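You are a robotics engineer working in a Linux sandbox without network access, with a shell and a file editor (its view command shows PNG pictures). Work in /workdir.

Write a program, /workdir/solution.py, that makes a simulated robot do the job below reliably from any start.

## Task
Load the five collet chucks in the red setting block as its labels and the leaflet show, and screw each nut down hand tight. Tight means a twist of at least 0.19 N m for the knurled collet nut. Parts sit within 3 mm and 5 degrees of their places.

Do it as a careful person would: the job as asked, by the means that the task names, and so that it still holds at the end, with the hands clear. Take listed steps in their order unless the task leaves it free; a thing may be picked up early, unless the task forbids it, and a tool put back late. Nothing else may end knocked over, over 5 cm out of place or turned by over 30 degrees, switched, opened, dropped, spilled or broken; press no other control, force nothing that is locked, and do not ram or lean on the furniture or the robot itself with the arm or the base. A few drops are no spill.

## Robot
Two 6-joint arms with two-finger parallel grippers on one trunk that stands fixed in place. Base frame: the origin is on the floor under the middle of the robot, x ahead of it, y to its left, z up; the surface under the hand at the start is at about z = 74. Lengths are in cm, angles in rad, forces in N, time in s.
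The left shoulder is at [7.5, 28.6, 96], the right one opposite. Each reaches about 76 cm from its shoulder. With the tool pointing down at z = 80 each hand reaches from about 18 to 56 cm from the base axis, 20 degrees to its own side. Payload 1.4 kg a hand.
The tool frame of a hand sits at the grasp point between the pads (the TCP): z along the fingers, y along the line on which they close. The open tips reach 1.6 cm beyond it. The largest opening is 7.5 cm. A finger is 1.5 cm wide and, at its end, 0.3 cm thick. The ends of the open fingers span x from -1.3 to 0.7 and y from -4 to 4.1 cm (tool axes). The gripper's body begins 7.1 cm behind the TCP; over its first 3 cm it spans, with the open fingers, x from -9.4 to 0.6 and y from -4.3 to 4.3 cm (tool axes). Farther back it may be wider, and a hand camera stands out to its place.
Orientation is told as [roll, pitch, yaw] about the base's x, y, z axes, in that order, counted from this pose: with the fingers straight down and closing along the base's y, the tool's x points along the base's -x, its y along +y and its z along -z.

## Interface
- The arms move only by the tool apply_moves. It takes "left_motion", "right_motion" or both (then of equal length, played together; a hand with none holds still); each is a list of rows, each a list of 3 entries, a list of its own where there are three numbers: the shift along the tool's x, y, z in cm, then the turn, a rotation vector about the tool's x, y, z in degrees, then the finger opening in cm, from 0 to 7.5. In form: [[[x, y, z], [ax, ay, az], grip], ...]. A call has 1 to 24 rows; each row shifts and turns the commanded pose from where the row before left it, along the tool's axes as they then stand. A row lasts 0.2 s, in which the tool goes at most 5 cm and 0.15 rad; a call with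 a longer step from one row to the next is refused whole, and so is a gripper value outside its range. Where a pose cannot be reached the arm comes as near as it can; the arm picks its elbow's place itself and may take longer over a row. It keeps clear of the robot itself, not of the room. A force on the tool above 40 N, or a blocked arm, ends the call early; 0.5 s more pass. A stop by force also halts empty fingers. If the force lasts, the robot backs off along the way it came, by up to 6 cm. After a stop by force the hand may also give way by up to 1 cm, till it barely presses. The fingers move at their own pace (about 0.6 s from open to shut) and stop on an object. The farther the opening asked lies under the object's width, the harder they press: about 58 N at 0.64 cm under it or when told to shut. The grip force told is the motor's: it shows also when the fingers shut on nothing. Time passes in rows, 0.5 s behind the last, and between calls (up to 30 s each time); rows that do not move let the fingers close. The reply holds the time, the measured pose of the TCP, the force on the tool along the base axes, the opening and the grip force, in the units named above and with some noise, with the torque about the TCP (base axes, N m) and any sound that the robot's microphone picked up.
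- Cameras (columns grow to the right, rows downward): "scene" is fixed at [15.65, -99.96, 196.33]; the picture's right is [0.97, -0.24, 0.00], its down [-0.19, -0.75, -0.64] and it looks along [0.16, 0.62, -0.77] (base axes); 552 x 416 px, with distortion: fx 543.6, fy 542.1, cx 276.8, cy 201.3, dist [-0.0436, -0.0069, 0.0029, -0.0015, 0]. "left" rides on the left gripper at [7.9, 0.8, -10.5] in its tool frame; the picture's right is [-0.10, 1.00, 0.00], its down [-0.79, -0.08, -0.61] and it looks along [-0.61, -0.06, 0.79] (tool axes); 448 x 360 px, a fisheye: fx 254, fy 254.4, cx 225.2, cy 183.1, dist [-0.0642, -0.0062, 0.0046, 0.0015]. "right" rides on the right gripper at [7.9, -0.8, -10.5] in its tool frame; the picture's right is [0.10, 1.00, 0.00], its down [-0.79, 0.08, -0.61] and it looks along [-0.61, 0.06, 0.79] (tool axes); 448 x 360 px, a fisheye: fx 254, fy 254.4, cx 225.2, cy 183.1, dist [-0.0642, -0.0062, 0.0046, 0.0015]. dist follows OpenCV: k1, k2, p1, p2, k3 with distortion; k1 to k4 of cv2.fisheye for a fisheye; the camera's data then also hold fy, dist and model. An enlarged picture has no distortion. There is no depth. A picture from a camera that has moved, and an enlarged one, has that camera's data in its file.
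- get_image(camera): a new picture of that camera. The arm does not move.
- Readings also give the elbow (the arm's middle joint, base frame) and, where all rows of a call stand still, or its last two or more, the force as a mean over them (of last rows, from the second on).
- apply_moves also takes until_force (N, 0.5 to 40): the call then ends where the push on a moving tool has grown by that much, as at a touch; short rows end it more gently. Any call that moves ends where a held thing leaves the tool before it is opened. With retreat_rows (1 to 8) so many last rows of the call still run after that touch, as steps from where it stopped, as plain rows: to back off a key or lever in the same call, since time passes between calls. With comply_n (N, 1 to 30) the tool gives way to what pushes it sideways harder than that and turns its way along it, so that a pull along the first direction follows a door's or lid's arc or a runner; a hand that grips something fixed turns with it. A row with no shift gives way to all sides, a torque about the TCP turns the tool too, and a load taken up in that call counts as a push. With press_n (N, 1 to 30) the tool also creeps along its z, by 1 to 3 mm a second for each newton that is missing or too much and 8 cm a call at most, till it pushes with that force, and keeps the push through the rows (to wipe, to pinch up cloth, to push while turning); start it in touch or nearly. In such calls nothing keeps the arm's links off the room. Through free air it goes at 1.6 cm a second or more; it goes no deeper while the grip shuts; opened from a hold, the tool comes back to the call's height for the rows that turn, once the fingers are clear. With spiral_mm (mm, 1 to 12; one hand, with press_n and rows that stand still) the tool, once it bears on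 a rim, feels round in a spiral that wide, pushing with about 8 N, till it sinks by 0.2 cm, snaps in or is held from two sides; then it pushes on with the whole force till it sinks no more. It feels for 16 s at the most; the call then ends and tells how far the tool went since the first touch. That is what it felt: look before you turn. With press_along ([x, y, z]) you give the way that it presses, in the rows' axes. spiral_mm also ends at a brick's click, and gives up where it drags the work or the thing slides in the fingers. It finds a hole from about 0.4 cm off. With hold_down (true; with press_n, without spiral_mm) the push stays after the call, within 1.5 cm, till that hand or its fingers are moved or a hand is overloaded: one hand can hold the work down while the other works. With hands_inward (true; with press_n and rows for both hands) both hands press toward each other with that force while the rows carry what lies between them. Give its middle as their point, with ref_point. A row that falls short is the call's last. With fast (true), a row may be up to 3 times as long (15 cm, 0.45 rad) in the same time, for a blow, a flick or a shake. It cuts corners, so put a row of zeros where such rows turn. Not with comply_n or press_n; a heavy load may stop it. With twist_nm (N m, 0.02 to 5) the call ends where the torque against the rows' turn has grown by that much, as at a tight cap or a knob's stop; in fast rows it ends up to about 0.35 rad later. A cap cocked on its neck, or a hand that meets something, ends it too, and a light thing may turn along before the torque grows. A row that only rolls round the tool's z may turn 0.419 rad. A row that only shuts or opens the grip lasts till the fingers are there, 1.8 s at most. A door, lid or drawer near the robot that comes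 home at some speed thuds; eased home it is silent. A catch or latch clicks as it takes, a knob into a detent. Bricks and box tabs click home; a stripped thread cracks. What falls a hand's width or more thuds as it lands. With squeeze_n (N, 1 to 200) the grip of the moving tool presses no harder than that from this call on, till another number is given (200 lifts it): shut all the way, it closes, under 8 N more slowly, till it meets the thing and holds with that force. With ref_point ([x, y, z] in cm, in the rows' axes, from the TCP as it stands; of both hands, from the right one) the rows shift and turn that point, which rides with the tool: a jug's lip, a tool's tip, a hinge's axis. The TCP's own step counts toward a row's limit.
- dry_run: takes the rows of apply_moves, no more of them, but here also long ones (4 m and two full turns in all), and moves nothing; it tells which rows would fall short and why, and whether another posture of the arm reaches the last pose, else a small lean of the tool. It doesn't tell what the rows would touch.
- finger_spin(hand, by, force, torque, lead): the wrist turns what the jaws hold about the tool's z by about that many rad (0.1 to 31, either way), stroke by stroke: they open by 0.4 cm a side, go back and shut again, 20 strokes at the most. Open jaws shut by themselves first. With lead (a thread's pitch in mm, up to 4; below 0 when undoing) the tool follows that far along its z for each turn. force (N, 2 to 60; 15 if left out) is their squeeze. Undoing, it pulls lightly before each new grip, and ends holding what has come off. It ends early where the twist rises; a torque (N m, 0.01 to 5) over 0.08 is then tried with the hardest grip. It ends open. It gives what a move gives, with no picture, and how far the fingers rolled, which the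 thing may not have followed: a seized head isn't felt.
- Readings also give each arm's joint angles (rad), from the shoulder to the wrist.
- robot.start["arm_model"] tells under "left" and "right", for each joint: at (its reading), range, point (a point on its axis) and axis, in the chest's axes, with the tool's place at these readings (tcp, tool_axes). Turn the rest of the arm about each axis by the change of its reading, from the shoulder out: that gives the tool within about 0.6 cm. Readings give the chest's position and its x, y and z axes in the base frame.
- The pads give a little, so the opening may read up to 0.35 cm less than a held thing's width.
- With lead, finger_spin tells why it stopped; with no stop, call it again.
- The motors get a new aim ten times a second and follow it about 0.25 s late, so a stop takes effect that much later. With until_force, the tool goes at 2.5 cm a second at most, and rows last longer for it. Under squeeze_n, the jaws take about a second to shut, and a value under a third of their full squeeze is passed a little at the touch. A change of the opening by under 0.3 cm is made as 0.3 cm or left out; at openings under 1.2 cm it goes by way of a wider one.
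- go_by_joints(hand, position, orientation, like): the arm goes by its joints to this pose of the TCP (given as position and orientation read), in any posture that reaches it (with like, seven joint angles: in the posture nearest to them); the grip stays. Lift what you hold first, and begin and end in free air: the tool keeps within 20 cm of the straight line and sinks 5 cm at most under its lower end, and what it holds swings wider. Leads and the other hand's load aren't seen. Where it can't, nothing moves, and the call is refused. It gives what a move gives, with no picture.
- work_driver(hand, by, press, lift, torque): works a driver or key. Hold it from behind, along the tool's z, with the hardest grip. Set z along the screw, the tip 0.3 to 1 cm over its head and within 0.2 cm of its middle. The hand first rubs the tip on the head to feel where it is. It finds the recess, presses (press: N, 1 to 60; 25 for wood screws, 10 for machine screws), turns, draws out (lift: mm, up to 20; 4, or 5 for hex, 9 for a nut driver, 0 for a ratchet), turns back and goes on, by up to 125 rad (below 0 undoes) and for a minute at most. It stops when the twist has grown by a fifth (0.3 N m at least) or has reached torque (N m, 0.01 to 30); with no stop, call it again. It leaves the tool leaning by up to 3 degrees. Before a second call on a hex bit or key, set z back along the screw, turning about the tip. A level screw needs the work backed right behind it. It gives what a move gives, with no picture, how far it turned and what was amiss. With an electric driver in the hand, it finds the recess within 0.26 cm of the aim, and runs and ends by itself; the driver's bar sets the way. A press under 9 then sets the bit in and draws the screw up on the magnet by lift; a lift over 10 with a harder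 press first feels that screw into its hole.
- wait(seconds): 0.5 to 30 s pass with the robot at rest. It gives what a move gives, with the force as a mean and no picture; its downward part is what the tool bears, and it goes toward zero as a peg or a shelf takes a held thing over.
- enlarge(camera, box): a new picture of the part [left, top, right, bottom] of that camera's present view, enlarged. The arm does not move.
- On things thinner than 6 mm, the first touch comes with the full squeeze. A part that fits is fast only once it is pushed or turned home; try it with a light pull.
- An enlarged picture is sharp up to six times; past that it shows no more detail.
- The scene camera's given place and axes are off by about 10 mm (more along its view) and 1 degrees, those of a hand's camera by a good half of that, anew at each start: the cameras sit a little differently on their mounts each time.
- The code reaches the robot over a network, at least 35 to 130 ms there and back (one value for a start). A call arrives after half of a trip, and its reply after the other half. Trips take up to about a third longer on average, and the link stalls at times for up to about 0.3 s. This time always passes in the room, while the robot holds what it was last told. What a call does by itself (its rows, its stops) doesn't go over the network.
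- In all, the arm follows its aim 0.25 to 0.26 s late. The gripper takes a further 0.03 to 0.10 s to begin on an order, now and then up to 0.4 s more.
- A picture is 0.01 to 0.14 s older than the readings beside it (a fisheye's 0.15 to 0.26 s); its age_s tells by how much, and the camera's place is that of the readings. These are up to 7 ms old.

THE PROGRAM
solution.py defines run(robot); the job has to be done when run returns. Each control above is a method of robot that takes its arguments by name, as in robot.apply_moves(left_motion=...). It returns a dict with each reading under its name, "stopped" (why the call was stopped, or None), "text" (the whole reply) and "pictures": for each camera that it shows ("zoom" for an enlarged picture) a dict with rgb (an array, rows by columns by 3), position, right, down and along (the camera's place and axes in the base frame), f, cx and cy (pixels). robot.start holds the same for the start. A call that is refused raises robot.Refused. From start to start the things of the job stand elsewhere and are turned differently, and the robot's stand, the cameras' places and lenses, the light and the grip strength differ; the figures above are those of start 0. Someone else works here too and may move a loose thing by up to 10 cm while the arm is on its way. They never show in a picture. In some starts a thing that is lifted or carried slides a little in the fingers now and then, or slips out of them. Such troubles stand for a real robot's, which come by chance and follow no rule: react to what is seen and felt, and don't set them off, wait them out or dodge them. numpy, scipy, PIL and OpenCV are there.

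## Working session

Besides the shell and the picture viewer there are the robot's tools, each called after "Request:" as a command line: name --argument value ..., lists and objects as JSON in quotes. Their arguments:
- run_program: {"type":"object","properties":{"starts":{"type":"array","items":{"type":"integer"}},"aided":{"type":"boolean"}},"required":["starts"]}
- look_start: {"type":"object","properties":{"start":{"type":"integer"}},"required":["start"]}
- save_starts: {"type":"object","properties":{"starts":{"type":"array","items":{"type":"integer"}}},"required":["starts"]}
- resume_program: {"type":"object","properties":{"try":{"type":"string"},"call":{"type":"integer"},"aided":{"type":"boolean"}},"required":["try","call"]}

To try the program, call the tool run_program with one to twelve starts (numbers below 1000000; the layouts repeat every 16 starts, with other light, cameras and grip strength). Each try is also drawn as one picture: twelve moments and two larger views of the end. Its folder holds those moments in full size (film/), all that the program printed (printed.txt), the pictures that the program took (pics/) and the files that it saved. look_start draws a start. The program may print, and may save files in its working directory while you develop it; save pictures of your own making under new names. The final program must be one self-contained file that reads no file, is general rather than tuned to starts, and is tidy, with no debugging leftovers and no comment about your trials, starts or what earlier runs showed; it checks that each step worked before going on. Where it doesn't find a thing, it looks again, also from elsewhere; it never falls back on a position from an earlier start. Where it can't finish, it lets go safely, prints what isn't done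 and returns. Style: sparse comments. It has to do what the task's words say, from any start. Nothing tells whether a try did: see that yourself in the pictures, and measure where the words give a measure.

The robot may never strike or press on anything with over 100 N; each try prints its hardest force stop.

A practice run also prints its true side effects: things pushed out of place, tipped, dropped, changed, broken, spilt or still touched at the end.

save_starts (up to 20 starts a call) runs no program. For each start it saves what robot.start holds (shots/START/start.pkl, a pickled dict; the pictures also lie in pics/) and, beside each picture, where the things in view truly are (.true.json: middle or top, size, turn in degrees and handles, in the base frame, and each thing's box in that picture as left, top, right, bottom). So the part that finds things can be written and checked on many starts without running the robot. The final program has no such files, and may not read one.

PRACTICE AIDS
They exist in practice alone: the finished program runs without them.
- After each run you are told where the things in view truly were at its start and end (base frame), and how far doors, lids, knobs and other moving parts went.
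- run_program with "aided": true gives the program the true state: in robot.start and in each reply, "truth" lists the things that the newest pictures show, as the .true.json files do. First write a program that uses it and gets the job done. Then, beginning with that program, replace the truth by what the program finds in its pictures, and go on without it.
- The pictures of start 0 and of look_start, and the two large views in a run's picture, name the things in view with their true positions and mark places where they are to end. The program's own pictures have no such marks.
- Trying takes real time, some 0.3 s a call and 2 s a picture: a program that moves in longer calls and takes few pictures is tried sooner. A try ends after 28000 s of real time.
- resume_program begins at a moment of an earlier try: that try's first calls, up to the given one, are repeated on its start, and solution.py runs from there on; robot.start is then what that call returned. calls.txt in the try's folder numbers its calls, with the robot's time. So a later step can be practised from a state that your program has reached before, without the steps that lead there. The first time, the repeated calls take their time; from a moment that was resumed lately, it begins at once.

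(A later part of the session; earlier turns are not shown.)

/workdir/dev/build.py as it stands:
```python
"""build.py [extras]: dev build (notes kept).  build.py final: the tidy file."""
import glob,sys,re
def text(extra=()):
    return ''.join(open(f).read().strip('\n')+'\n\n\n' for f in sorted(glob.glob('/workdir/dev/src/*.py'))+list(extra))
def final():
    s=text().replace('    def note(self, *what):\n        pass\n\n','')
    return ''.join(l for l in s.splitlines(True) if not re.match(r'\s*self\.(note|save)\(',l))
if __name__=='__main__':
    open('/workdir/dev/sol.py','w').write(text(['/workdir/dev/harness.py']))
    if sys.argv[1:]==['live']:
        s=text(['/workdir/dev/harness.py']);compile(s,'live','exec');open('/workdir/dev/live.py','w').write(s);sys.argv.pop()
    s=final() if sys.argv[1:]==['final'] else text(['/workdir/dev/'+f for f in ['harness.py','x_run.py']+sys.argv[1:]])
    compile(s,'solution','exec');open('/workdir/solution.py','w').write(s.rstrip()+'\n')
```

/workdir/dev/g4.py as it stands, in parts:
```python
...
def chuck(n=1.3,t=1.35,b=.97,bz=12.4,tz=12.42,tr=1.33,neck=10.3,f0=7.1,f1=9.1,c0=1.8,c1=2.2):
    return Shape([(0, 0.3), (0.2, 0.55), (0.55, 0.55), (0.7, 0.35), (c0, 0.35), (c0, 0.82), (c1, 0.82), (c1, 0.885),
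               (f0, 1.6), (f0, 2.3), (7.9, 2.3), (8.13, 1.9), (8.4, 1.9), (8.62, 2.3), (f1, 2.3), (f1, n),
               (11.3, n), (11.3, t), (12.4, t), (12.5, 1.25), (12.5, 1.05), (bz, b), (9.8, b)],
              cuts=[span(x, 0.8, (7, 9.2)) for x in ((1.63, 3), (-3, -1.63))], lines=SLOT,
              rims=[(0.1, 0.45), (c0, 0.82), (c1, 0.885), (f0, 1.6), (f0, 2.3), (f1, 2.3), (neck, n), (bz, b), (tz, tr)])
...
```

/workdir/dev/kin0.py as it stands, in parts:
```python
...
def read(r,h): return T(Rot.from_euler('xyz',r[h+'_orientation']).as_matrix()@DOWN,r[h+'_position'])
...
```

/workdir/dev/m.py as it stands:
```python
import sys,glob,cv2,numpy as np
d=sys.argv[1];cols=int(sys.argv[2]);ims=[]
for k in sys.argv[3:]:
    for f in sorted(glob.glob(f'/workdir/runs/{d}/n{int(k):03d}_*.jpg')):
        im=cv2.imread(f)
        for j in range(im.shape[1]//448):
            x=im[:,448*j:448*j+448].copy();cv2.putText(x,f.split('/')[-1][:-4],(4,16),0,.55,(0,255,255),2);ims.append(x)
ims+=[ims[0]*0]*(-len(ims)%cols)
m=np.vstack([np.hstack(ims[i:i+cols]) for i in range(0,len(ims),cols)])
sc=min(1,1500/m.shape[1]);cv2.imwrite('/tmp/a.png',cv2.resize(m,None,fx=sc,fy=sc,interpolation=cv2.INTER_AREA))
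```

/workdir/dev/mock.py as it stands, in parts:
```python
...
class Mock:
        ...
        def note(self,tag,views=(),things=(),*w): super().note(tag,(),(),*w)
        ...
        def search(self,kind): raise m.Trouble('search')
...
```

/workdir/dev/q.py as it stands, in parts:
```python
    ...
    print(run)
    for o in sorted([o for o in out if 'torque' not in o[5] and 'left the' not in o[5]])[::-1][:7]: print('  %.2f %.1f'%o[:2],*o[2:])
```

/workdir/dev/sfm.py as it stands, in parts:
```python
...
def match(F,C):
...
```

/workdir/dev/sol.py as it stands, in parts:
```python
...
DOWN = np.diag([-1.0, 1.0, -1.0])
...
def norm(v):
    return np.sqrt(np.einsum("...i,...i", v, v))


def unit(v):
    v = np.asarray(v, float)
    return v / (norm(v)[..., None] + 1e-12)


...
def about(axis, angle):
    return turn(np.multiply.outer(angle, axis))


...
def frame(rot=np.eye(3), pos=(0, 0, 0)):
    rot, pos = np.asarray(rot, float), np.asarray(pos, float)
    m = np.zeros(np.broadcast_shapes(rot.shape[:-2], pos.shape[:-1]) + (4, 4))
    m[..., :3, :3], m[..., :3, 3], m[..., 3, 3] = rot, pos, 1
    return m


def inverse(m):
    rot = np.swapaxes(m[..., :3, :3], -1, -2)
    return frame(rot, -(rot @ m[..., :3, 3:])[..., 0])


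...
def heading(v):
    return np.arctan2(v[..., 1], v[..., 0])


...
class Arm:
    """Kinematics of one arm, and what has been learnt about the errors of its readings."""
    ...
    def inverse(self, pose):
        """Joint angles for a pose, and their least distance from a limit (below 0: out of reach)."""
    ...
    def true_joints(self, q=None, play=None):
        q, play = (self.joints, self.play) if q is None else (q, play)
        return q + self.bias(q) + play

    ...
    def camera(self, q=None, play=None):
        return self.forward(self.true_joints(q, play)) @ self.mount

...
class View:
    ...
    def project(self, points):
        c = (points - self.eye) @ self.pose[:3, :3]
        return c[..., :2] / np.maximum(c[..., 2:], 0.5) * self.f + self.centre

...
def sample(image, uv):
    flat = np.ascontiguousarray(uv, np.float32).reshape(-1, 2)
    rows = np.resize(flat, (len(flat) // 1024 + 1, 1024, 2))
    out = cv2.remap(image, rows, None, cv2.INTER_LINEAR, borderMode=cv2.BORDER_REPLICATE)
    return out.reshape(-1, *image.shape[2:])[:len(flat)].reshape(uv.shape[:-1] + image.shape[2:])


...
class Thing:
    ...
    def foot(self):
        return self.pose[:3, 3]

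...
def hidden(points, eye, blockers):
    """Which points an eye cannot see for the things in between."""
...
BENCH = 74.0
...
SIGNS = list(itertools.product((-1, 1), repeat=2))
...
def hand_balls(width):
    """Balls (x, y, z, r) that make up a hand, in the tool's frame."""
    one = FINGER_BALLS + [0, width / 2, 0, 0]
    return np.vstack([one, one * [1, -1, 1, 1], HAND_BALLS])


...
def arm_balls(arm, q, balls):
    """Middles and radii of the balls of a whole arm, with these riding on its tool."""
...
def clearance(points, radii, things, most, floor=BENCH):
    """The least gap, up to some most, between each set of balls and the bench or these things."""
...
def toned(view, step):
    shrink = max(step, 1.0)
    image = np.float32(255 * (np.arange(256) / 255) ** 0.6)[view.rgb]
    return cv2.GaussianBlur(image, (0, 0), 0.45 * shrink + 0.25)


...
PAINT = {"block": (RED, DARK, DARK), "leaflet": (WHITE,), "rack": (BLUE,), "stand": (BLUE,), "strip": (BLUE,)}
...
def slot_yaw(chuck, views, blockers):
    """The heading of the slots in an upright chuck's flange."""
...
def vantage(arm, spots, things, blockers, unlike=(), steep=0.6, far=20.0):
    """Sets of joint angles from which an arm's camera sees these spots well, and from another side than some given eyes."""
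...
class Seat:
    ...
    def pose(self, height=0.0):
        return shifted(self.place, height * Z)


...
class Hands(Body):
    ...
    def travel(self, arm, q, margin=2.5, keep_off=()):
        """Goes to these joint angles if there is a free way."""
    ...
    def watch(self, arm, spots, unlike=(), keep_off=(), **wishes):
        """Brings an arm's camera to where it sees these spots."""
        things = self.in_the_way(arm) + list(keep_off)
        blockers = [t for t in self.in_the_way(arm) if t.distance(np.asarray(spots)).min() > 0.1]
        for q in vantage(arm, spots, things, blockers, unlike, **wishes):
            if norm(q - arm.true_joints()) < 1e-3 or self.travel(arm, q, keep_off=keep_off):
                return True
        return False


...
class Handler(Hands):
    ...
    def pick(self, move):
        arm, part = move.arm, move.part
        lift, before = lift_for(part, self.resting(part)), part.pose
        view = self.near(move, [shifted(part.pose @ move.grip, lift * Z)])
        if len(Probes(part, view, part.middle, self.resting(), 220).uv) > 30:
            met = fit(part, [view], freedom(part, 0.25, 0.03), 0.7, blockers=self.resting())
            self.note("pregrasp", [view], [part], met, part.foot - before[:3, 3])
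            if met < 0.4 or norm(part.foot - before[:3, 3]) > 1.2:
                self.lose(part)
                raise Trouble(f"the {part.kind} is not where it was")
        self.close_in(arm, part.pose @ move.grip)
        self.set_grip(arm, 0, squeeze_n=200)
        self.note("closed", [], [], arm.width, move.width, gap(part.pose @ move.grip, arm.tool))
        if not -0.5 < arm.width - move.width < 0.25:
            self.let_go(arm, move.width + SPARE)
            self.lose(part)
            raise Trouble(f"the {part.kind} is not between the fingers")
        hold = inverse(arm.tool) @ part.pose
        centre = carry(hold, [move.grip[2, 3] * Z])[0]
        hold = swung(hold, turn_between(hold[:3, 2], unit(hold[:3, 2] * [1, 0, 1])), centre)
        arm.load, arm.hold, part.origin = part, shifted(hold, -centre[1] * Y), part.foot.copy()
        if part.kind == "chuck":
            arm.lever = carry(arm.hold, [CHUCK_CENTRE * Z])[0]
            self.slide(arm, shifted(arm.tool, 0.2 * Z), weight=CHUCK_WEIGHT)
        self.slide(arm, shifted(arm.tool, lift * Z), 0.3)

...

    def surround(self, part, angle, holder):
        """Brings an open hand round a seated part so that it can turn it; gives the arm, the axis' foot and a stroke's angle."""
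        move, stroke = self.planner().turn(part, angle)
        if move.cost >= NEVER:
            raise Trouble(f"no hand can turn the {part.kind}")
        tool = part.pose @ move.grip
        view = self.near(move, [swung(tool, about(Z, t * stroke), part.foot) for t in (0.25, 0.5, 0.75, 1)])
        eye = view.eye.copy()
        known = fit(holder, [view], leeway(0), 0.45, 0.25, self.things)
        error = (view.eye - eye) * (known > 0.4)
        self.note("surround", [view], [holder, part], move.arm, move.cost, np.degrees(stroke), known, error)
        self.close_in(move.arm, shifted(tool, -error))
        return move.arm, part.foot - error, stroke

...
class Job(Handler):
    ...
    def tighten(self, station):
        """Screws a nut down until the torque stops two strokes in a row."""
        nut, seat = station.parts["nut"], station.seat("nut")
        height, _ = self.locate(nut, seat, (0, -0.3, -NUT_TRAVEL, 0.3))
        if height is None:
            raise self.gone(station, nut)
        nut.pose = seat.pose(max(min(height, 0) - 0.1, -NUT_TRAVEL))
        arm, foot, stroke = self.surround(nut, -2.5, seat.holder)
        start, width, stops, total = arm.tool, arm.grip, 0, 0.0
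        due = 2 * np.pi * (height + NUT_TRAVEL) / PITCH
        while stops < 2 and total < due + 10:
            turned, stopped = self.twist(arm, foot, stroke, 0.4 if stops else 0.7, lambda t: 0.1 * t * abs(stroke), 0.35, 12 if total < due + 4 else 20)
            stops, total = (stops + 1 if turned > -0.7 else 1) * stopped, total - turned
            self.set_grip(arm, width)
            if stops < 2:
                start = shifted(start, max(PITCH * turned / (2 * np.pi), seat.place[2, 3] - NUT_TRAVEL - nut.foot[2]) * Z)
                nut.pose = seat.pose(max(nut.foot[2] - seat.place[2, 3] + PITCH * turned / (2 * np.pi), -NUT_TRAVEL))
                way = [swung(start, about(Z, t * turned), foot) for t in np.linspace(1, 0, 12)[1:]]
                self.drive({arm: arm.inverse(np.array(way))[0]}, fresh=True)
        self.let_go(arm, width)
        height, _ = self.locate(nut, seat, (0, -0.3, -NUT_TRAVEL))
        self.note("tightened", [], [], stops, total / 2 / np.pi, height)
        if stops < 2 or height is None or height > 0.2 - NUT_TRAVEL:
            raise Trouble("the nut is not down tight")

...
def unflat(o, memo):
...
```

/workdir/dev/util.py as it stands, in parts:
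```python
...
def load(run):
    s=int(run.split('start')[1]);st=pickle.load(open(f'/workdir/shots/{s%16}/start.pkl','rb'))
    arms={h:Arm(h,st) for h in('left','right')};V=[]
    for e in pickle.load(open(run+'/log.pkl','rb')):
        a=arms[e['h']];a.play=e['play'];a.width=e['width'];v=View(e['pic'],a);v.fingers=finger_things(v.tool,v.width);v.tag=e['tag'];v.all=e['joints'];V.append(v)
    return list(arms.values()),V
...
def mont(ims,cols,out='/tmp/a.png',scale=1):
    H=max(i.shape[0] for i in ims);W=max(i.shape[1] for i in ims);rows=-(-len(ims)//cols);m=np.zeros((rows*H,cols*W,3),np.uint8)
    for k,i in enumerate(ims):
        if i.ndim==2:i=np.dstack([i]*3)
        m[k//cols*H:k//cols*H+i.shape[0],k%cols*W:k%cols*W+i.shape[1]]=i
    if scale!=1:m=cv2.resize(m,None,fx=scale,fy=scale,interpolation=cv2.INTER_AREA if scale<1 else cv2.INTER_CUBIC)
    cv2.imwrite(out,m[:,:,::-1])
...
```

```bash
cd /workdir/dev; cat > st.py <<'E'
"""st.py RUNPREFIX: one line per MOVE"""
import sys,glob,re
for d in sorted(sum((glob.glob(f'/workdir/runs/{p}*') for p in sys.argv[1:]),[])):
    print('==',d.split('/')[-1]);cur=None;t0=0
    for l in open(d+'/log.txt'):
        m=re.match(r'\[(\d+) t(\d+) r(\d+) c(\d+)\] (n\d+_)?(\w+) ?(.*)',l)
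        if not m:
            if 'SOUND' in l or 'Error' in l: print(' !'+l.strip()[:70],end='')
            continue
        n,t,r,c,pic,tag,w=m.groups();v=w.replace('[',' ').replace(']',' ').split()
        if tag=='MOVE':
            k=re.match(r'(\w+)@\[(.*?)\] (\w)\w+ (\S+) to (\w+) \[.*\] (\S+) (\S+)',w);p=k[2].split()
            print(f"\n{n} {k[1]}({float(p[0]):.0f},{float(p[1]):.0f}){k[3]} c{float(k[4]):.1f}>{k[5][:2]} g{float(k[6]):.1f}/{float(k[7]):.0f}",end='')
        elif tag=='pregrasp': print(f" p{v[0][2:]}",end='')
        elif tag=='hold':
            big=max(abs(float(x)) for x in v[1:4]);print(f" h{v[0][2:]}"+(f"({big:.1f})" if big>.5 else ''),end='')
        elif tag=='guide' and float(v[0])<.5: print(f" G{v[0][2:]}",end='')
        elif tag=='locate': print(f" L{v[0][2:]}/{v[1][2:]}z{float(v[4]):.2f}",end='')
        elif tag=='slot': print(f" s{float(v[0]):.0f}",end='')
        elif tag=='surround': print(f" S{float(v[2]):.0f}",end='')
        elif tag=='twist': print('|' if 'torque' in w else 'x' if 'left the' in w else '.',end='')
        elif tag=='tightened': print(f" T{v[1]}",end='')
        elif tag=='TROUBLE': print(' !!'+re.sub(r'stopped in row \d+ \(\w+ hand\): |; the commanded.*','',w),end='')
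        elif tag in('inspect','found','sweep'): print(f" <{tag}{pic or ''}{w[w.rfind('missing'):] if tag=='found' else ''}>",end='')
        elif tag=='END': print(f"\nEND t{t} r{r} c{c}",end='')
    print()
E
python3 st.py 019_start16 019_start17 019_start30 | cut -c1-200
```

```text
== 019_start16
 <foundmissing ()>
37 chuck(42,38)l c1.1>8 g11.1/40 p72 h65(1.1) h69 L66/76z0.70 s-33 S-45. L68/75z0.78 s-37 S-56. L72/81z-0.08
89 chuck(43,1)r c1.1>9 g11.3/50 p82 h87 h85 L54/66z0.66 s-54 S-66. L63/65z0.80 s-32 S-51| L63/72z-0.02
143 chuck(28,-2)l c1.3>10 g10.3/90 p79 h57 h54 L74/60z0.70 s-13 S-25. L62/86z0.13
185 chuck(57,25)l c2.0>12 g11.2/100 p89 h66(1.4) h66 L70/77z0.69 s11 S24. L75/79z0.16
229 chuck(27,32)l c2.3>6 g12.0/70 p69 h79 h63 L74/64z0.70 s-71 S-83. L72/68z0.58 s5 S25| L68/67z-0.03
284 collet12(40,-8)r c0.3>12 g3.4/10 p85 h81 h85 L79/86z0.07
309 collet10(30,-43)r c0.4>10 g3.5/10 p81 h87 h70 h85 h85 L64/70z-0.22
339 collet9(57,-38)r c0.5>9 g3.4/20 p93 h84 h88 L79/89z0.10
365 collet6(64,-42)r c0.8>6 g3.3/30 p91 h78 h84 L81/90z0.09
387 collet8(58,-31)r c6.6>No g1.8/90 p87 h92
405 collet8(32,-27)r c1.1>8 g3.2/50 p91 h88(0.5) h92 h91 L76/86z0.03
436 cutter10(47,-33)r c0.1>10 g5.7/20 p83 h89 h88 h82 h85 L88/77z0.22
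472 cutter9(48,-45)r c0.1>9 g5.7/20 p77 h92 h93 h95 h94 L84/84z0.14
505 cutter12(48,-41)r c0.1>12 g5.7/20 p58 h79 h77 L76/62z0.08
529 cutter6(48,-37)r c0.3>6 g5.6/30 p81 h94 h91 L87/78z0.11
555 cutter8(48,-50)r c0.3>8 g5.3/30 p69 h79 h89 h93 L87/71z0.03
580 nut(62,-30)r c0.4>12 g2.0/20 p80 h57 h64 h64 h50 h53 L77/50z0.14 S-143...........x !!the held thing left the tool L86/71z-0.51 S-143.x !!the held thing left the tool L88/70z-0.56 S-143.x !!the hel
END t1318 r2336 c77
== 019_start17
 <foundmissing ()>
37 chuck(33,33)l c0.1>8 g11.0/20 p76 h71 h75 L71/74z0.68 s81 S94. L70/84z-0.03
78 chuck(39,59)l c0.6>9 g11.1/40 p80 h85 h86 L77/74z0.75 s1 S14. L65/74z0.68 s-59 S-78. L67/77z-0.18
129 chuck(53,38)l c1.9>10 g12.0/70 p75 h45(0.5) h66(2.2) h71 L81/66z0.68 s-79 S-91. L63/73z-0.17
175 chuck(27,20)l c1.3>No g11.9/90 p64 h47(3.7)
191 chuck(34,1)r c1.0>6 g10.4/80 p78 !!the arm was blocked h49(2.3)
215 chuck(33,-25)r c0.8>12 g10.4/70 p52 h55(1.7) h65(0.6) h68 L75/68z-0.14
243 chuck(40,26)l c1.8>No g10.4/100 p80 h80
261 chuck(31,7)l c0.7>6 g11.1/60 p84 h46(0.5) h55 h52 h52 h83(1.1) h82 L72/69z0.73 s81 S94. L61/85z0.04
319 collet10(34,-8)l c0.5>10 g3.4/20 p91 h86 h89 h91 L76/89z0.04
349 collet12(26,-19)r c0.6>12 g3.4/20 p81 h76 h78 L80/83z0.05
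374 collet9(60,-4)r c1.1>9 g3.2/40 p93 h81 h93 L79/87z0.08
398 collet6(62,-10)r c2.7>6 g3.4/60 p85 h72 h91 h91 h91 h73 h71 h72 h90 h82 L79/95z0.09
451 collet8(45,-24)r c5.4>No g1.1/130 p90 h87
467 collet8(32,-10)r c1.2>8 g2.9/60 p95 h71 h77 h75 L77/91z0.08
495 cutter10(51,-16)r c0.5>10 g5.5/40 p69 h86 h87 L75/72z0.25
521 cutter9(49,-28)r c0.5>9 g5.5/40 p84 h89 h89 L82/88z0.05
548 cutter12(50,-24)r c0.3>12 g5.6/30 p64 h90 h89 h91 h93 h93 L68/61z0.05
591 cutter6(50,-20)l c0.8>6 g5.5/50 p82 h85 h87 L88/81z0.12
616 cutter8(48,-32)r c0.8>8 g5.2/50 p77 h85 h88 h96 h91 h94 L86/79z0.04
659 nut(37,8)l c0.4>6 g2.0/20 p78 h68 h70 h64 h75 h77 L83/68z0.03 S-143............x !!the held thing left the tool L65/76z-0.53 S-143.x !!the held thing left the tool L83/75z-0.51 S-143......x !!the 
END t1620 r2936 c92
== 019_start30
 <foundmissing ()>
37 chuck(45,47)l c0.5>6 g11.1/40 p79 h70 h53 h63 h50 h85(1.4) h78 L60/75z0.59 s-48 S-60. L61/75z-0.16
96 chuck(37,37)l c0.5>8 g11.4/30 p80 h77 h79 L68/72z0.59 s84 S96. L68/76z-0.02
138 chuck(49,14)r c0.6>12 g11.1/40 p70 h85 h68 h81 h68 h66 L68/75z0.71 s49 S61. L65/74z-0.03
195 chuck(33,15)r c1.3>9 g10.3/90 p77 h61 h75 L60/80z-0.15
219 chuck(35,6)r c0.8>10 g10.4/70 p66 h66(3.7) h65 L72/70z-0.22
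247 collet12(47,-14)r c0.5>12 g3.4/20 p80 h69 h65 h62 L78/76z0.06
275 collet10(58,-24)r c0.8>10 g3.3/30 p87 h76 h87 L77/87z0.06
300 collet8(39,-6)l c0.8>8 g3.3/30 p93 h76 h53 h72 L76/89z0.06
330 collet9(46,-5)l c1.0>9 g3.2/40 p89 h74 h88 h79 h92 L78/88z0.06
364 collet6(39,-31)r c1.3>6 g3.1/50 p82 G49 h75 h94 L77/92z0.07
390 cutter10(53,-26)r c0.3>10 g5.6/30 p74 h84 h83 h85 h89 L77/77z0.23
425 cutter12(53,-34)r c0.3>12 g5.6/30 p68 h86 h92 h89 L68/63z0.05
455 cutter9(53,-38)r c0.5>9 g5.5/40 p96 h88 h86 h92 h93 h89 L78/86z0.09
495 cutter8(53,-42)r c0.8>8 g5.2/50 p71 h85 h86 h89 h92 L79/74z0.04
532 cutter6(53,-30)r c1.1>6 g5.4/60 p77 h78 h82 h78 h83 h80 L87/75z0.13
568 nut(36,-22)r c0.5>10 g1.9/30 p70 h70 h65 h69 h65 h65 L89/62z0.04 S-96...............x !!the held thing left the tool L79/60z-0.52 S-48............|...|| L86/69z-0.60 T2.14
756 nut(42,-13)l c0.6>6 g1.9/30 p73 h66 h72 h64 h69 L74/58z0.05 S-108..................|| L83/70z-0.64 T5.46
878 nut(50,-52)r c0.7>12 g1.9/30 p62 h63 h68 h61 h68 L87/58z0.01 S-108.................x !!the held thing left the tool L81/60z-0.65 S-108..|| L72/72z-0.54 T0.62
1020 nut(48,2)l c0.9>8 g1.8/40 p70 h73 h70 h75 h76 L82/64z0.06 S-48.........................................|| L81/71z-0.57 T5.51
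1234 nut(68,-24)r c0.9>9 g1.8/40 p54 h64(0.9) h69 h67 h76 h75 L87/59z0.01 S-84.................x !!the held thing left the tool L68/66z-0.57 S-60.......|| L79/75z-0.60 T1.32
END t2498 r4466 c96
```

```bash
cd /workdir/dev; grep -E "hold|pregrasp|closed|slot" ../runs/019_start30/log.txt | head -9 | cut -c1-120; grep -E "hold|pregrasp|closed|slot" ../runs/019_start30/log.txt | awk -F'[[ ]' '$2>=219 && $2<=247' | cut -c1-120;  python3 m.py 019_start30 5 1 3 5 9 11 41 43
```

```text
[39 t74 r166 c34] n001_pregrasp 0.79 [-0.03 -0.05 -0.02]
[44 t79 r173 c34] closed 2.66 2.72 [-0.14  0.03  0.07  0.   -0.01  0.  ]
[50 t91 r201 c35] n003_hold 0.70 [0.28 0.31 0.  ] [-0.65 -2.9  -0.04]
[55 t96 r212 c35] n005_hold 0.53 [-0.37 -0.31  0.3 ] [0.73 2.48 0.01]
[60 t100 r222 c35] n007_hold 0.63 [ 0.21  0.36 -0.25] [ 0.83 -2.06  0.03]
[65 t103 r232 c35] n009_hold 0.50 [-0.02 -0.15  0.27] [-0.44  0.46 -0.01]
[70 t108 r243 c36] n011_hold 0.85 [ 1.36  1.23 -0.19] [-0.54 -8.18  0.02]
[74 t112 r253 c36] n013_hold 0.78 [-0.07 -0.08 -0.  ] [ 0.24  0.2  -0.  ]
[83 t123 r273 c37] n015_slot -48.12
[222 t338 r654 c47] n048_pregrasp 0.66 [-0.07 -0.05 -0.15]
[226 t343 r659 c47] closed 2.66 2.72 [-0.11 -0.06  0.01  0.   -0.   -0.  ]
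[233 t354 r682 c48] n050_hold 0.66 [3.68 0.15 0.55] [  0.01 -18.88  -0.  ]
[237 t361 r695 c49] n052_hold 0.65 [-0.09  0.06  0.03] [-0.05  0.26  0.03]
```

View /tmp/a.png

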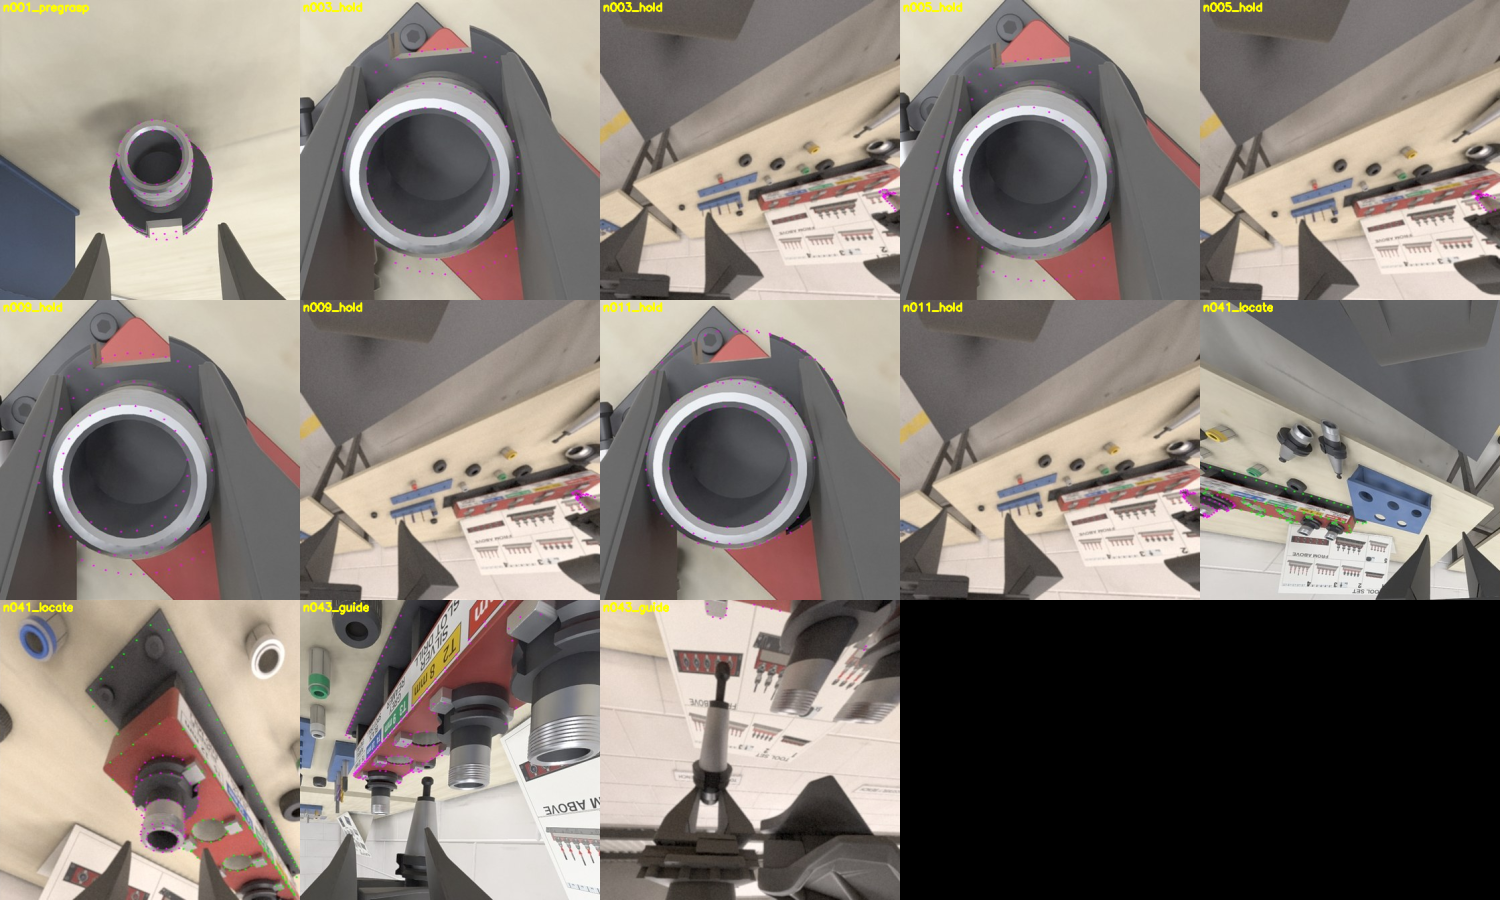

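```bash
cd /workdir/dev; python3 - <<'E'
import re
def sub(f,a,b,n=1):
    p='/workdir/dev/src/'+f;s=open(p).read();assert s.count(a)>=1,(f,a);open(p,'w').write(s.replace(a,b) if n==0 else s.replace(a,b,n))
open('/workdir/dev/ed.py','w').write('''def sub(f,a,b,n=1):
    import glob
    p=glob.glob('/workdir/dev/src/'+f+'*')[0];s=open(p).read();assert s.count(a)>=1,(f,a);assert n==0 or s.count(a)==1,('many',f,a);open(p,'w').write(s.replace(a,b))
def redo(f,name,new):
    """replace a whole def (top-level or method) by name"""
    import glob,re
    p=glob.glob('/workdir/dev/src/'+f+'*')[0];s=open(p).read()
    m=re.search(r'^( *)def %s\\(.*?\\n(?=\\n*(?:\\1\\S|\\S|\\Z))'%name,s,re.S|re.M);assert m,name
    open(p,'w').write(s[:m.start()]+new.strip('\\n')+'\\n'*bool(new.strip())+s[m.end():])
''')
from ed import sub
sub('65',"""        for q in vantage(arm, spots, things, blockers, unlike, **wishes):
            if norm(q - arm.true_joints()) < 1e-3 or self.travel(arm, q, keep_off=keep_off):
                return True
""","""        options = vantage(arm, spots, things, blockers, unlike, **wishes)
        for q in options:
            if norm(q - arm.true_joints()) < 1e-3 or self.travel(arm, q, keep_off=keep_off):
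                self.note("watch", [], [], norm(arm.camera()[:3, 3] - np.mean(spots, axis=0)), np.degrees(np.arcsin(unit(arm.camera()[:3, 3] - np.mean(spots, axis=0))[2])))
                return True
        self.note("NOWATCH", [], [], len(options), arm, np.mean(spots, axis=0))
""")
E
python3 build.py; timeout 500 python3 mock.py 30 17 & timeout 500 python3 mock.py 28 23; wait; grep -h NOWATCH /tmp/m/{30,17,28,23}/log.txt; grep -h " watch" /tmp/m/{30,17,28,23}/log.txt | awk '{printf "%.0f/%.0f ",$6,$7}'
```

```text
All five chucks are loaded and tight.
30 sim 1701 calls 943 pics 182 cpu 22 moves 20 trouble 0 set()
All five chucks are loaded and tight.
28 sim 1836 calls 1034 pics 188 cpu 24 moves 22 trouble 0 set()
All five chucks are loaded and tight.
17 sim 1674 calls 918 pics 191 cpu 25 moves 23 trouble 0 set()
All five chucks are loaded and tight.
23 sim 1790 calls 996 pics 192 cpu 24 moves 23 trouble 0 set()
[45 t77 r3 c3] NOWATCH 0 right [55.6   5.95 82.45]
[44 t76 r3 c3] NOWATCH 0 right [51.22  9.46 82.45]
[9 t19 r2 c2] NOWATCH 0 right [56.24 10.9  82.45]
[76 t118 r4 c4] NOWATCH 0 left [56.14 -1.9  82.45]
[46 t74 r4 c4] NOWATCH 0 right [56.08  1.53 82.45]
20/18 23/21 20/59 22/24 27/15 22/56 23/25 23/19 22/18 23/16 18/14 21/16 26/13 21/26 26/14 22/24 23/12 24/14 24/10 28/13 21/7 20/16 27/3 26/4 17/69 24/22 26/84 24/21 20/19 20/7 24/24 28/21 24/21 24/31 22/15 23/22 23/20 25/14 23/12 22/9 25/8 26/13 21/16 28/11 23/60 28/22 22/63 26/21 21/12 21/22 25/20 22/14 21/9 22/15 22/27 20/21 22/22 21/9 25/12 25/15 23/7 24/7 24/29 19/47 27/31 22/48 25/31 15/84 22/20 24/16 21/21 23/21 24/18 21/21 25/13 33/18 25/20 23/17 24/24 25/9 22/12 25/10 21/12 23/7 
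```

```bash
cd /workdir/dev; cat top.py; python3 top.py 18 19 21 25
```

```text
from util import *
import sys
mont([np.load(f'/tmp/top{s}.npy') for s in sys.argv[1:]],2)
```

View /tmp/a.png

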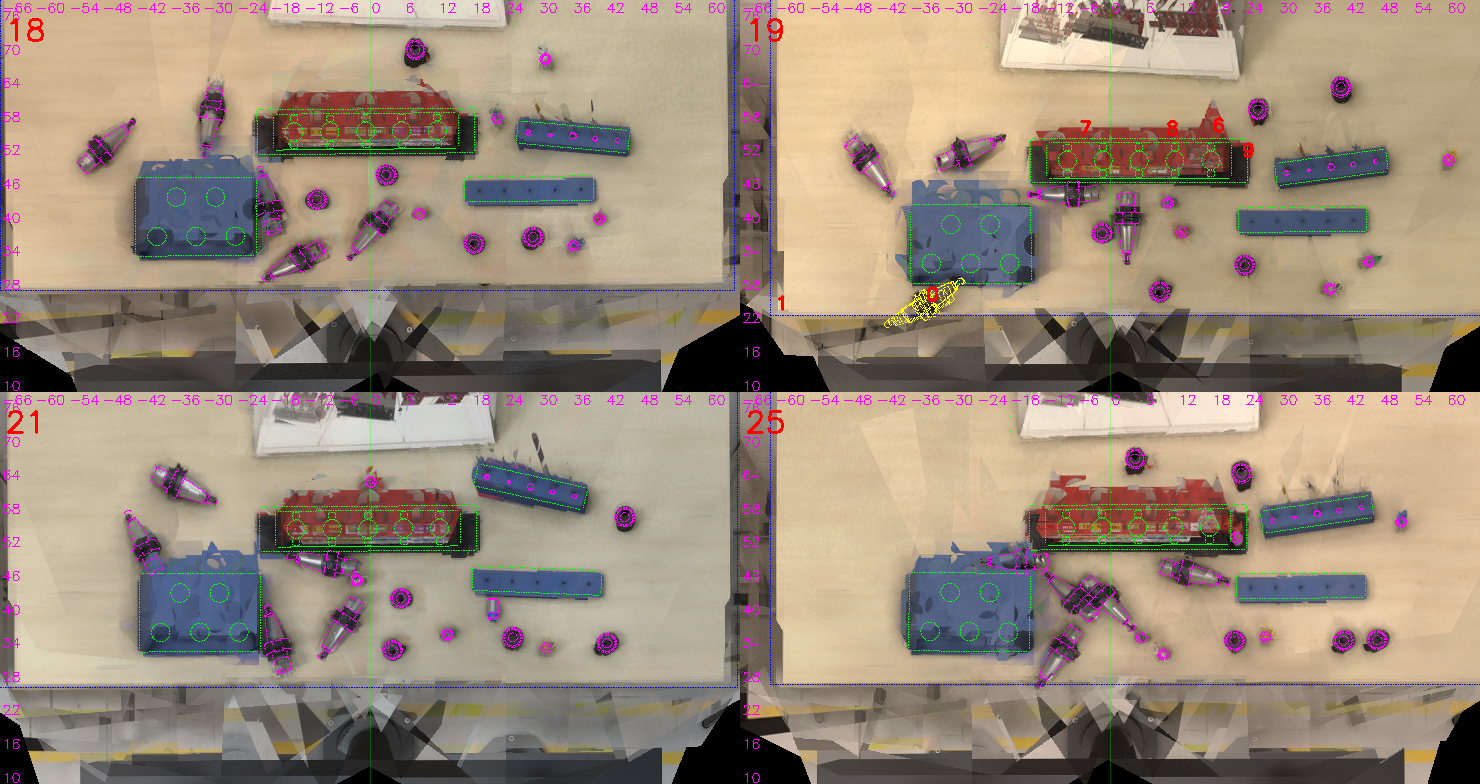

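```bash
cd /workdir/dev; cat > q.py <<'E'
from util import *
import sys
def best(arms,part,things,tilt):
    out=(-9,)
    for arm in arms:
        lean,spin,x,tl=np.meshgrid(np.radians(np.arange(-80,81,4)),np.radians(np.arange(0,360,3)),(-.35,0.1),(-tilt,tilt) if tilt else (0,),indexing='ij')
        lean,spin,x,tl=[a.ravel() for a in(lean,spin,x,tl)]
        R=about(Z,spin)@about(X,tl)@about(Y,-lean)@DOWN
        w=2*part.shape.radius;L=part.shape.length
        for h in ((L/2-.1,L/2+.3) if part.kind=='nut' else (2,2.7)):
          for z in (.85,1.2):
            T=frame(R,part.foot+h*Z)@frame(pos=np.c_[-x,0*x,-z+0*x])
            q,room=arm.inverse(T);ok=np.nonzero(room>.02)[0]
            if not len(ok):continue
            P,r=arm_balls(arm,q[ok],hand_balls(w*np.cos(tilt)+L*.6*np.sin(tilt)+1.0))
            c=np.minimum(clearance(P,r,things,2.,BENCH-2),((P[...,2]-r).min(1)-BENCH)*8)
            i=c.argmax()
            if c[i]>out[0]: out=(round(c[i],2),arm.name[0],int(np.degrees(lean[ok[i]])),round(room[ok[i]],2),int((c>.1).sum()))
    return out
arms=[Arm(h,pickle.load(open('/workdir/shots/0/start.pkl','rb'))) for h in('left','right')]
for s,kind,p in[(18,'nut',(71,-8)),(21,'collet',(64,0)),(25,'nut',(68,-5)),(22,'nut',(63,-16))]:
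    W=unflat(pickle.load(open(f'/workdir/keep/world{s}.pkl','rb')),{});part=min([t for t in W if t.kind==kind],key=lambda t:norm(t.foot[:2]-p))
    things=[t for t in W if t.kind in PAINT];print(s,kind,part.foot,'block',W[0].foot,'leaf',W[4].foot,np.degrees(heading(W[4].pose[:3,0])))
    for tilt in(0,10,20,30): print('   ',tilt,best(arms,part,things,np.radians(tilt)),flush=True)
E
timeout 550 python3 q.py
```

```text
18 nut [71.13 -8.16 74.  ] block [56.55  0.69 74.  ] leaf [76.92 -2.95 74.  ] -2.2918311804659304
    0 (np.float64(-0.59), 'r', 52, np.float64(0.11), 0)
    10 (np.float64(0.94), 'r', 52, np.float64(0.07), 9)
    20 (np.float64(-0.29), 'r', 44, np.float64(0.19), 0)
    30 (np.float64(-1.47), 'r', -28, np.float64(0.07), 0)
21 collet [63.92 -0.25 73.96] block [55.61  0.3  74.  ] leaf [70.7  -0.92 74.  ] 2.2918311804660068
    0 (np.float64(-0.43), 'r', 40, np.float64(0.03), 0)
    10 (np.float64(-0.1), 'l', 36, np.float64(0.03), 0)
    20 (np.float64(-0.19), 'r', 36, np.float64(0.17), 0)
    30 (np.float64(-0.2), 'r', 32, np.float64(0.17), 0)
25 nut [68.09 -4.6  73.88] block [55.86 -5.03 74.  ] leaf [74.04 -5.27 74.  ] 1.1459155902043823
    0 (np.float64(-1.75), 'r', 52, np.float64(0.04), 0)
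    10 (np.float64(0.42), 'r', 52, np.float64(0.14), 1)
    20 (np.float64(0.26), 'r', -32, np.float64(0.03), 1)
    30 (np.float64(-2.37), 'r', -28, np.float64(0.06), 0)
22 nut [ 63.45 -16.32  73.99] block [56.39 -4.93 74.  ] leaf [72.37  2.33 74.  ] -9.16732472203536
    0 (np.float64(0.05), 'r', 24, np.float64(0.04), 0)
    10 (np.float64(0.06), 'r', 24, np.float64(0.19), 0)
    20 (np.float64(0.15), 'r', 24, np.float64(0.05), 1)
    30 (np.float64(-1.53), 'r', -28, np.float64(0.1), 0)
```

```bash
cd /workdir/dev; grep -E "slot|twist" ../runs/019_start16/log.txt | head -14 | cut -c1-130;  grep -E "slot" ../runs/019_start17/log.txt | head -4; cat > q.py <<'E'
from util import *
import glob,sys
ims=[]
for run,ks in(('019_start16',range(4)),('019_start16',(6,7)),('019_start17',(1,2))):
    fs=sorted(glob.glob(f'/workdir/runs/{run}/n*_slot.pkl'))
    for k in ks:
        V,_,W=unflat(pickle.load(open(fs[k],'rb')),{});ch=[t for t in W if t.kind=='chuck' and 75.4<t.foot[2]<75.8 and t.upright][0]
        yaw=slot_yaw(ch,V,W);v=max(V,key=lambda v:unit(v.eye-ch.middle)[2]);im=(255*(v.rgb/255.)**.6).astype(np.uint8)
        for x in(1.75,1.95):
          for s,t in SIGNS:
            for y,c in((.7,(0,255,0)),(.9,(255,0,255))): cv2.circle(im,tuple(np.int32(v.project(ch.foot+about(Z,yaw)@[s*x,t*y,9.1]))),1,c,-1)
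        cv2.putText(im,fs[k][-13:-9]+' %d'%len(V),(5,20),0,.7,(255,255,0),2);ims.append(im)
mont(ims,4,scale=.83)
E
python3 q.py
```

```text
[61 t102 r228 c33] n007_slot -32.84
[69 t121 r254 c34] twist 2.60 -45.45 -45.07 -0.03 [2.8 2.5 1.3] [0.   0.02 0.02] None
[76 t128 r267 c34] n010_slot -36.84
[84 t146 r292 c35] twist 2.66 -56.32 -55.27 -0.77 [ 0.1 -2.  -0.4] [0.18 0.03 0.17] None
[115 t186 r382 c37] n019_slot -53.84
[123 t206 r419 c37] twist 2.69 -66.45 -65.49 -0.04 [ 1.2 -0.6  1.7] [ 0.02 -0.01  0.07] None
[130 t214 r433 c38] n022_slot -31.84
  call 138 apply_moves {'twist_nm': 0.25} -> stopped in row 20 (right hand): the torque grew by the amount asked; the commanded po
[138 t230 r456 c38] twist 2.63 -51.32 -45.40 -0.82 [2.8 2.2 0. ] [ 0.    0.01 -0.04] stopped in row 20 (right hand): the torque gr
[172 t274 r531 c40] n031_slot -12.84
[180 t290 r552 c41] twist 2.63 -25.45 -24.41 -0.82 [0.4 0.  0.1] [0.14 0.   0.11] None
[215 t339 r629 c43] n040_slot 11.16
[224 t358 r656 c43] twist 2.69 23.76 22.26 -0.80 [1.5 0.7 2.9] [ 0.03 -0.13 -0.19] None
[255 t395 r730 c44] n049_slot -70.84
[62 t112 r243 c35] n007_slot 81.34
[101 t178 r364 c38] n016_slot 1.34
[115 t202 r407 c39] n019_slot -58.66
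[159 t275 r538 c43] n030_slot -78.66
```

View /tmp/a.png

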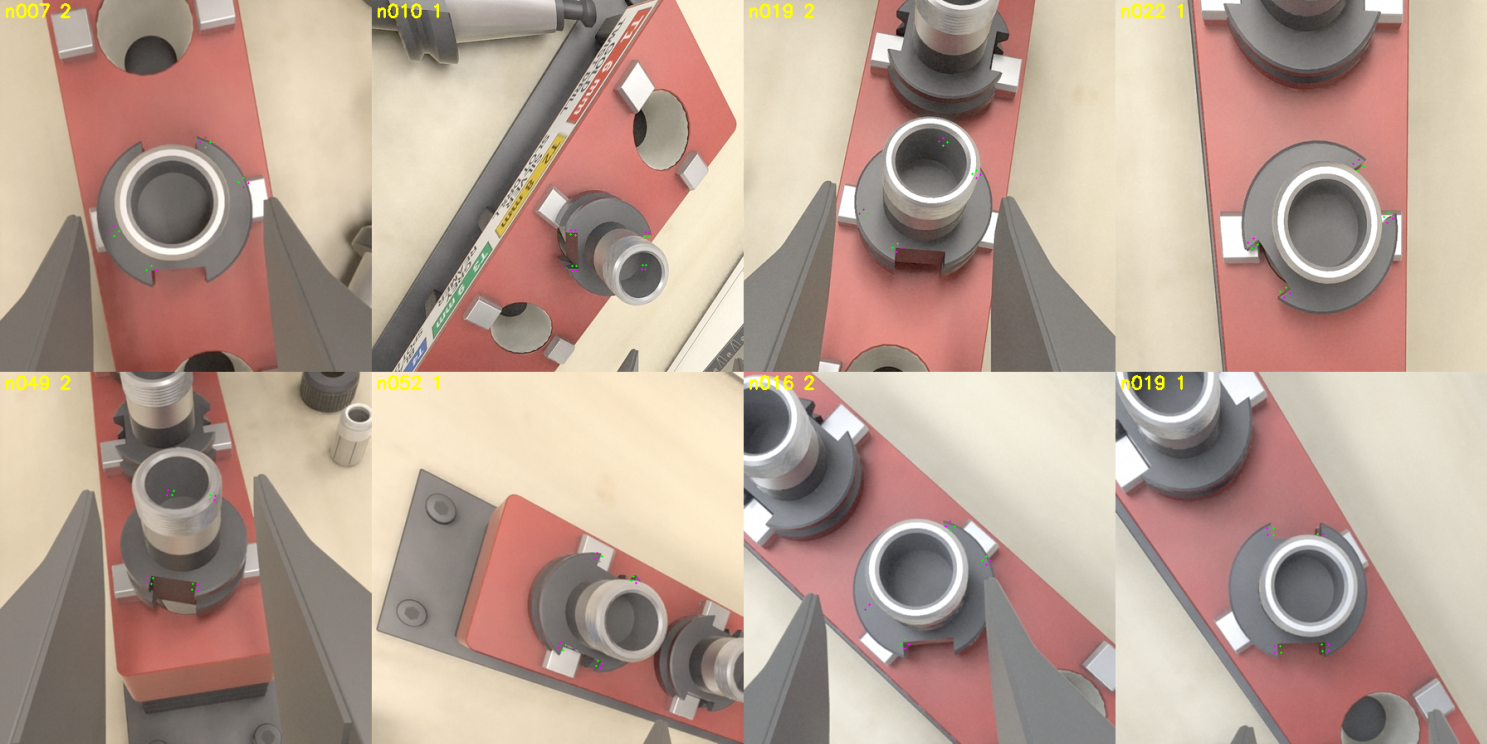

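```bash
cd /workdir/dev; python3 - <<'E'
from ed import *
redo('40','slot_yaw','''
def slot_yaw(chuck, views, blockers):
    """The heading of the slots in an upright chuck's flange: there its top differs from its usual colour."""
    yaws, radii = np.radians(np.arange(360)), np.array([1.85, 1.95, 2.05, 2.15])
    points = chuck.foot + 9.1 * Z + radii[:, None, None] * about(Z, yaws)[..., 0]
    odd = np.zeros(points.shape[:2])
    for view in views:
        uv, scale = view.project(points), view.f / norm(chuck.middle - view.eye)
        seen = view.inside(uv) & ~hidden(points.reshape(-1, 3) + 0.1 * Z, view.eye, blockers + view.fingers).reshape(odd.shape)
        if seen.mean() > 0.2:
            colours = sample(toned(view, 0.04 * scale), uv)
            unlike = np.minimum(norm(colours - np.median(colours[seen], axis=0)) / 25, 1)
            odd += (unlike - 0.45) * seen * min(scale / 25, 1) * unit(view.eye - chuck.middle)[2] ** 2
    inside = abs(radii[:, None, None] * np.sin(yaws[:180, None] - yaws)) < 0.8
    return yaws[(inside * odd[:, None]).sum((0, 2)).argmax()]
''')
E
python3 build.py; cat > q.py <<'E'
from util import *
import glob,sys
ims=[]
for f in sorted(glob.glob('/workdir/runs/019*/n*_slot.pkl')):
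        V,_,W=unflat(pickle.load(open(f,'rb')),{});ch=[t for t in W if t.kind=='chuck' and 75.4<t.foot[2]<75.8 and t.upright][0]
        yaw=slot_yaw(ch,V,W);v=max(V,key=lambda v:unit(v.eye-ch.middle)[2]);im=(255*(v.rgb/255.)**.6).astype(np.uint8)
        for x in(1.75,1.95,2.15):
          for s,t in SIGNS: cv2.circle(im,tuple(np.int32(v.project(ch.foot+about(Z,yaw)@[s*x,t*.8,9.1]))),2,(0,255,0),-1)
        c=np.int32(v.project(ch.foot+10*Z));ims.append(cv2.getRectSubPix(im,(270,270),(float(c[0]),float(c[1]))))
mont(ims,5)
E
python3 q.py
```

```text
(no output)
```

View /tmp/a.png

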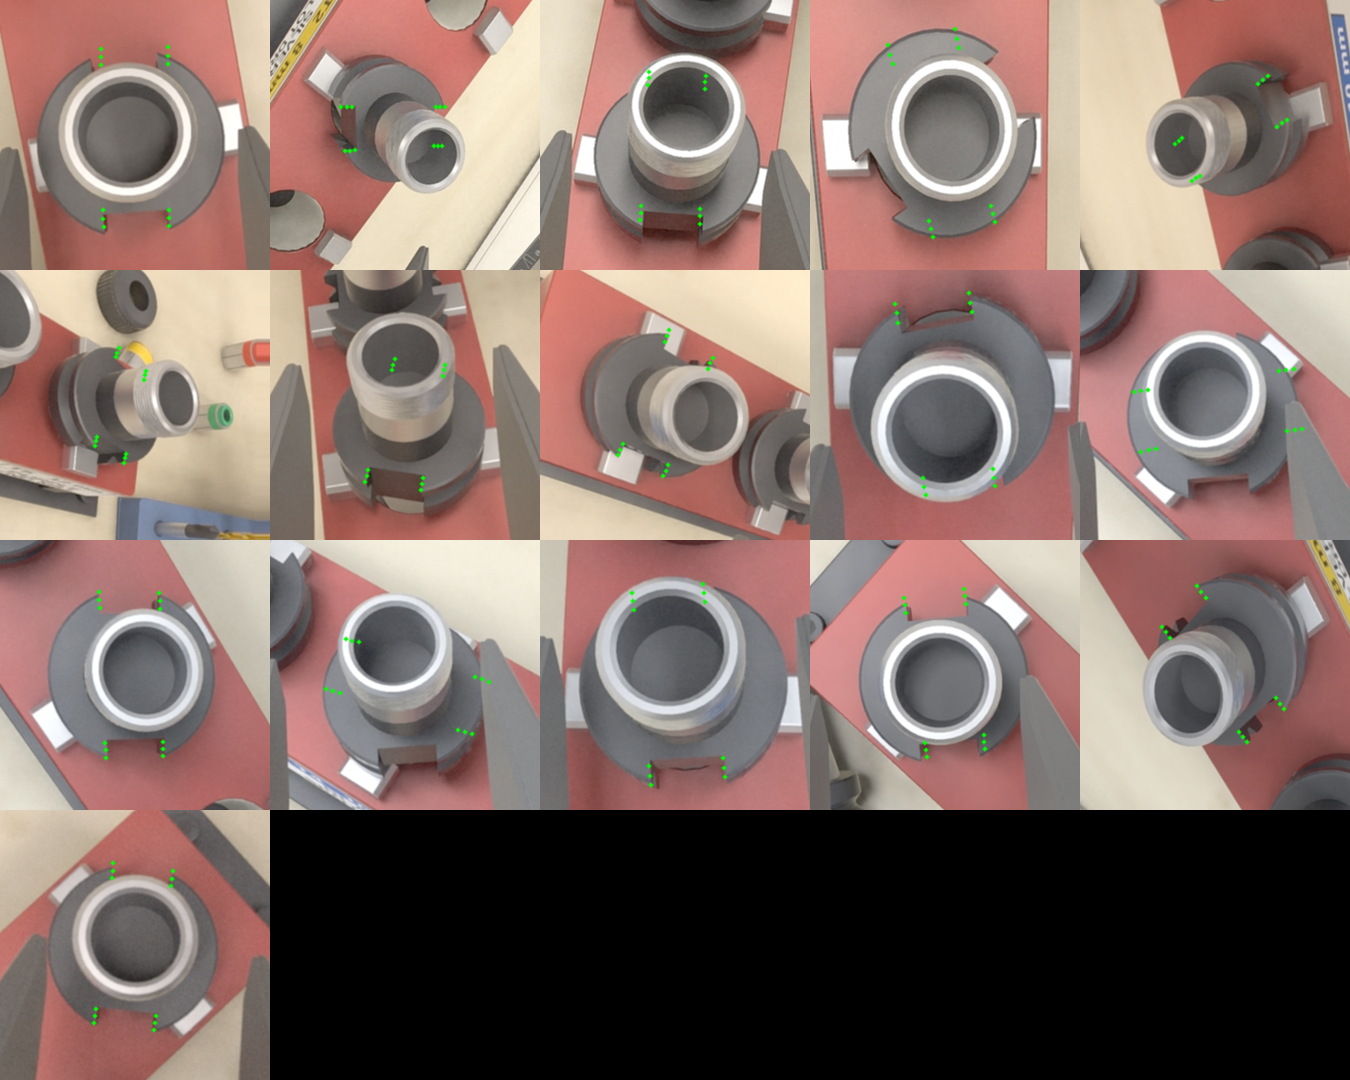

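```bash
cd /workdir/dev; cat > q.py <<'E'
from util import *
import glob,sys
ims=[]
fs=sorted(glob.glob('/workdir/runs/019*/n*_slot.pkl'))
for f in [fs[i] for i in(3,9,11)]:
        V,_,W=unflat(pickle.load(open(f,'rb')),{});chuck=[t for t in W if t.kind=='chuck' and 75.4<t.foot[2]<75.8 and t.upright][0]
        yaws, radii = np.radians(np.arange(0,360,4)), np.array([1.85, 2.15])
        points = chuck.foot + 9.1 * Z + radii[:, None, None] * about(Z, yaws)[..., 0]
        for view in V:
            uv, scale = view.project(points), view.f / norm(chuck.middle - view.eye);im=view.rgb.copy()
            seen = view.inside(uv) & ~hidden(points.reshape(-1, 3) + 0.1 * Z, view.eye, W + view.fingers).reshape(2,-1)
            colours = sample(toned(view, 0.04 * scale), uv);un=np.minimum(norm(colours - np.median(colours[seen], axis=0)) / 25, 1)
            print(seen.mean(),np.median(colours[seen], axis=0),scale,unit(view.eye - chuck.middle)[2])
            for u,s,k in zip(uv.reshape(-1,2),seen.ravel(),un.ravel()): cv2.circle(im,tuple(np.int32(u)),1,(int(255*k),int(255-255*k),0) if s else (0,0,255),-1)
            ims.append(im)
mont(ims,3)
E
python3 q.py
```

```text
1.0 [152.55 134.31 130.98] 32.87878203611893 0.9982884909605458
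0.6611111111111111 [139.01 132.2  137.89] 32.86018016529953 0.9910819868249826
0.0 [nan nan nan] 2.54934636305287 0.42732106436299067
0.6333333333333333 [121.96 123.42 127.82] 31.454144261551757 0.9582862530500014
0.7555555555555555 [118.51 121.45 124.55] 18.398049351889547 0.49117234009544714
```

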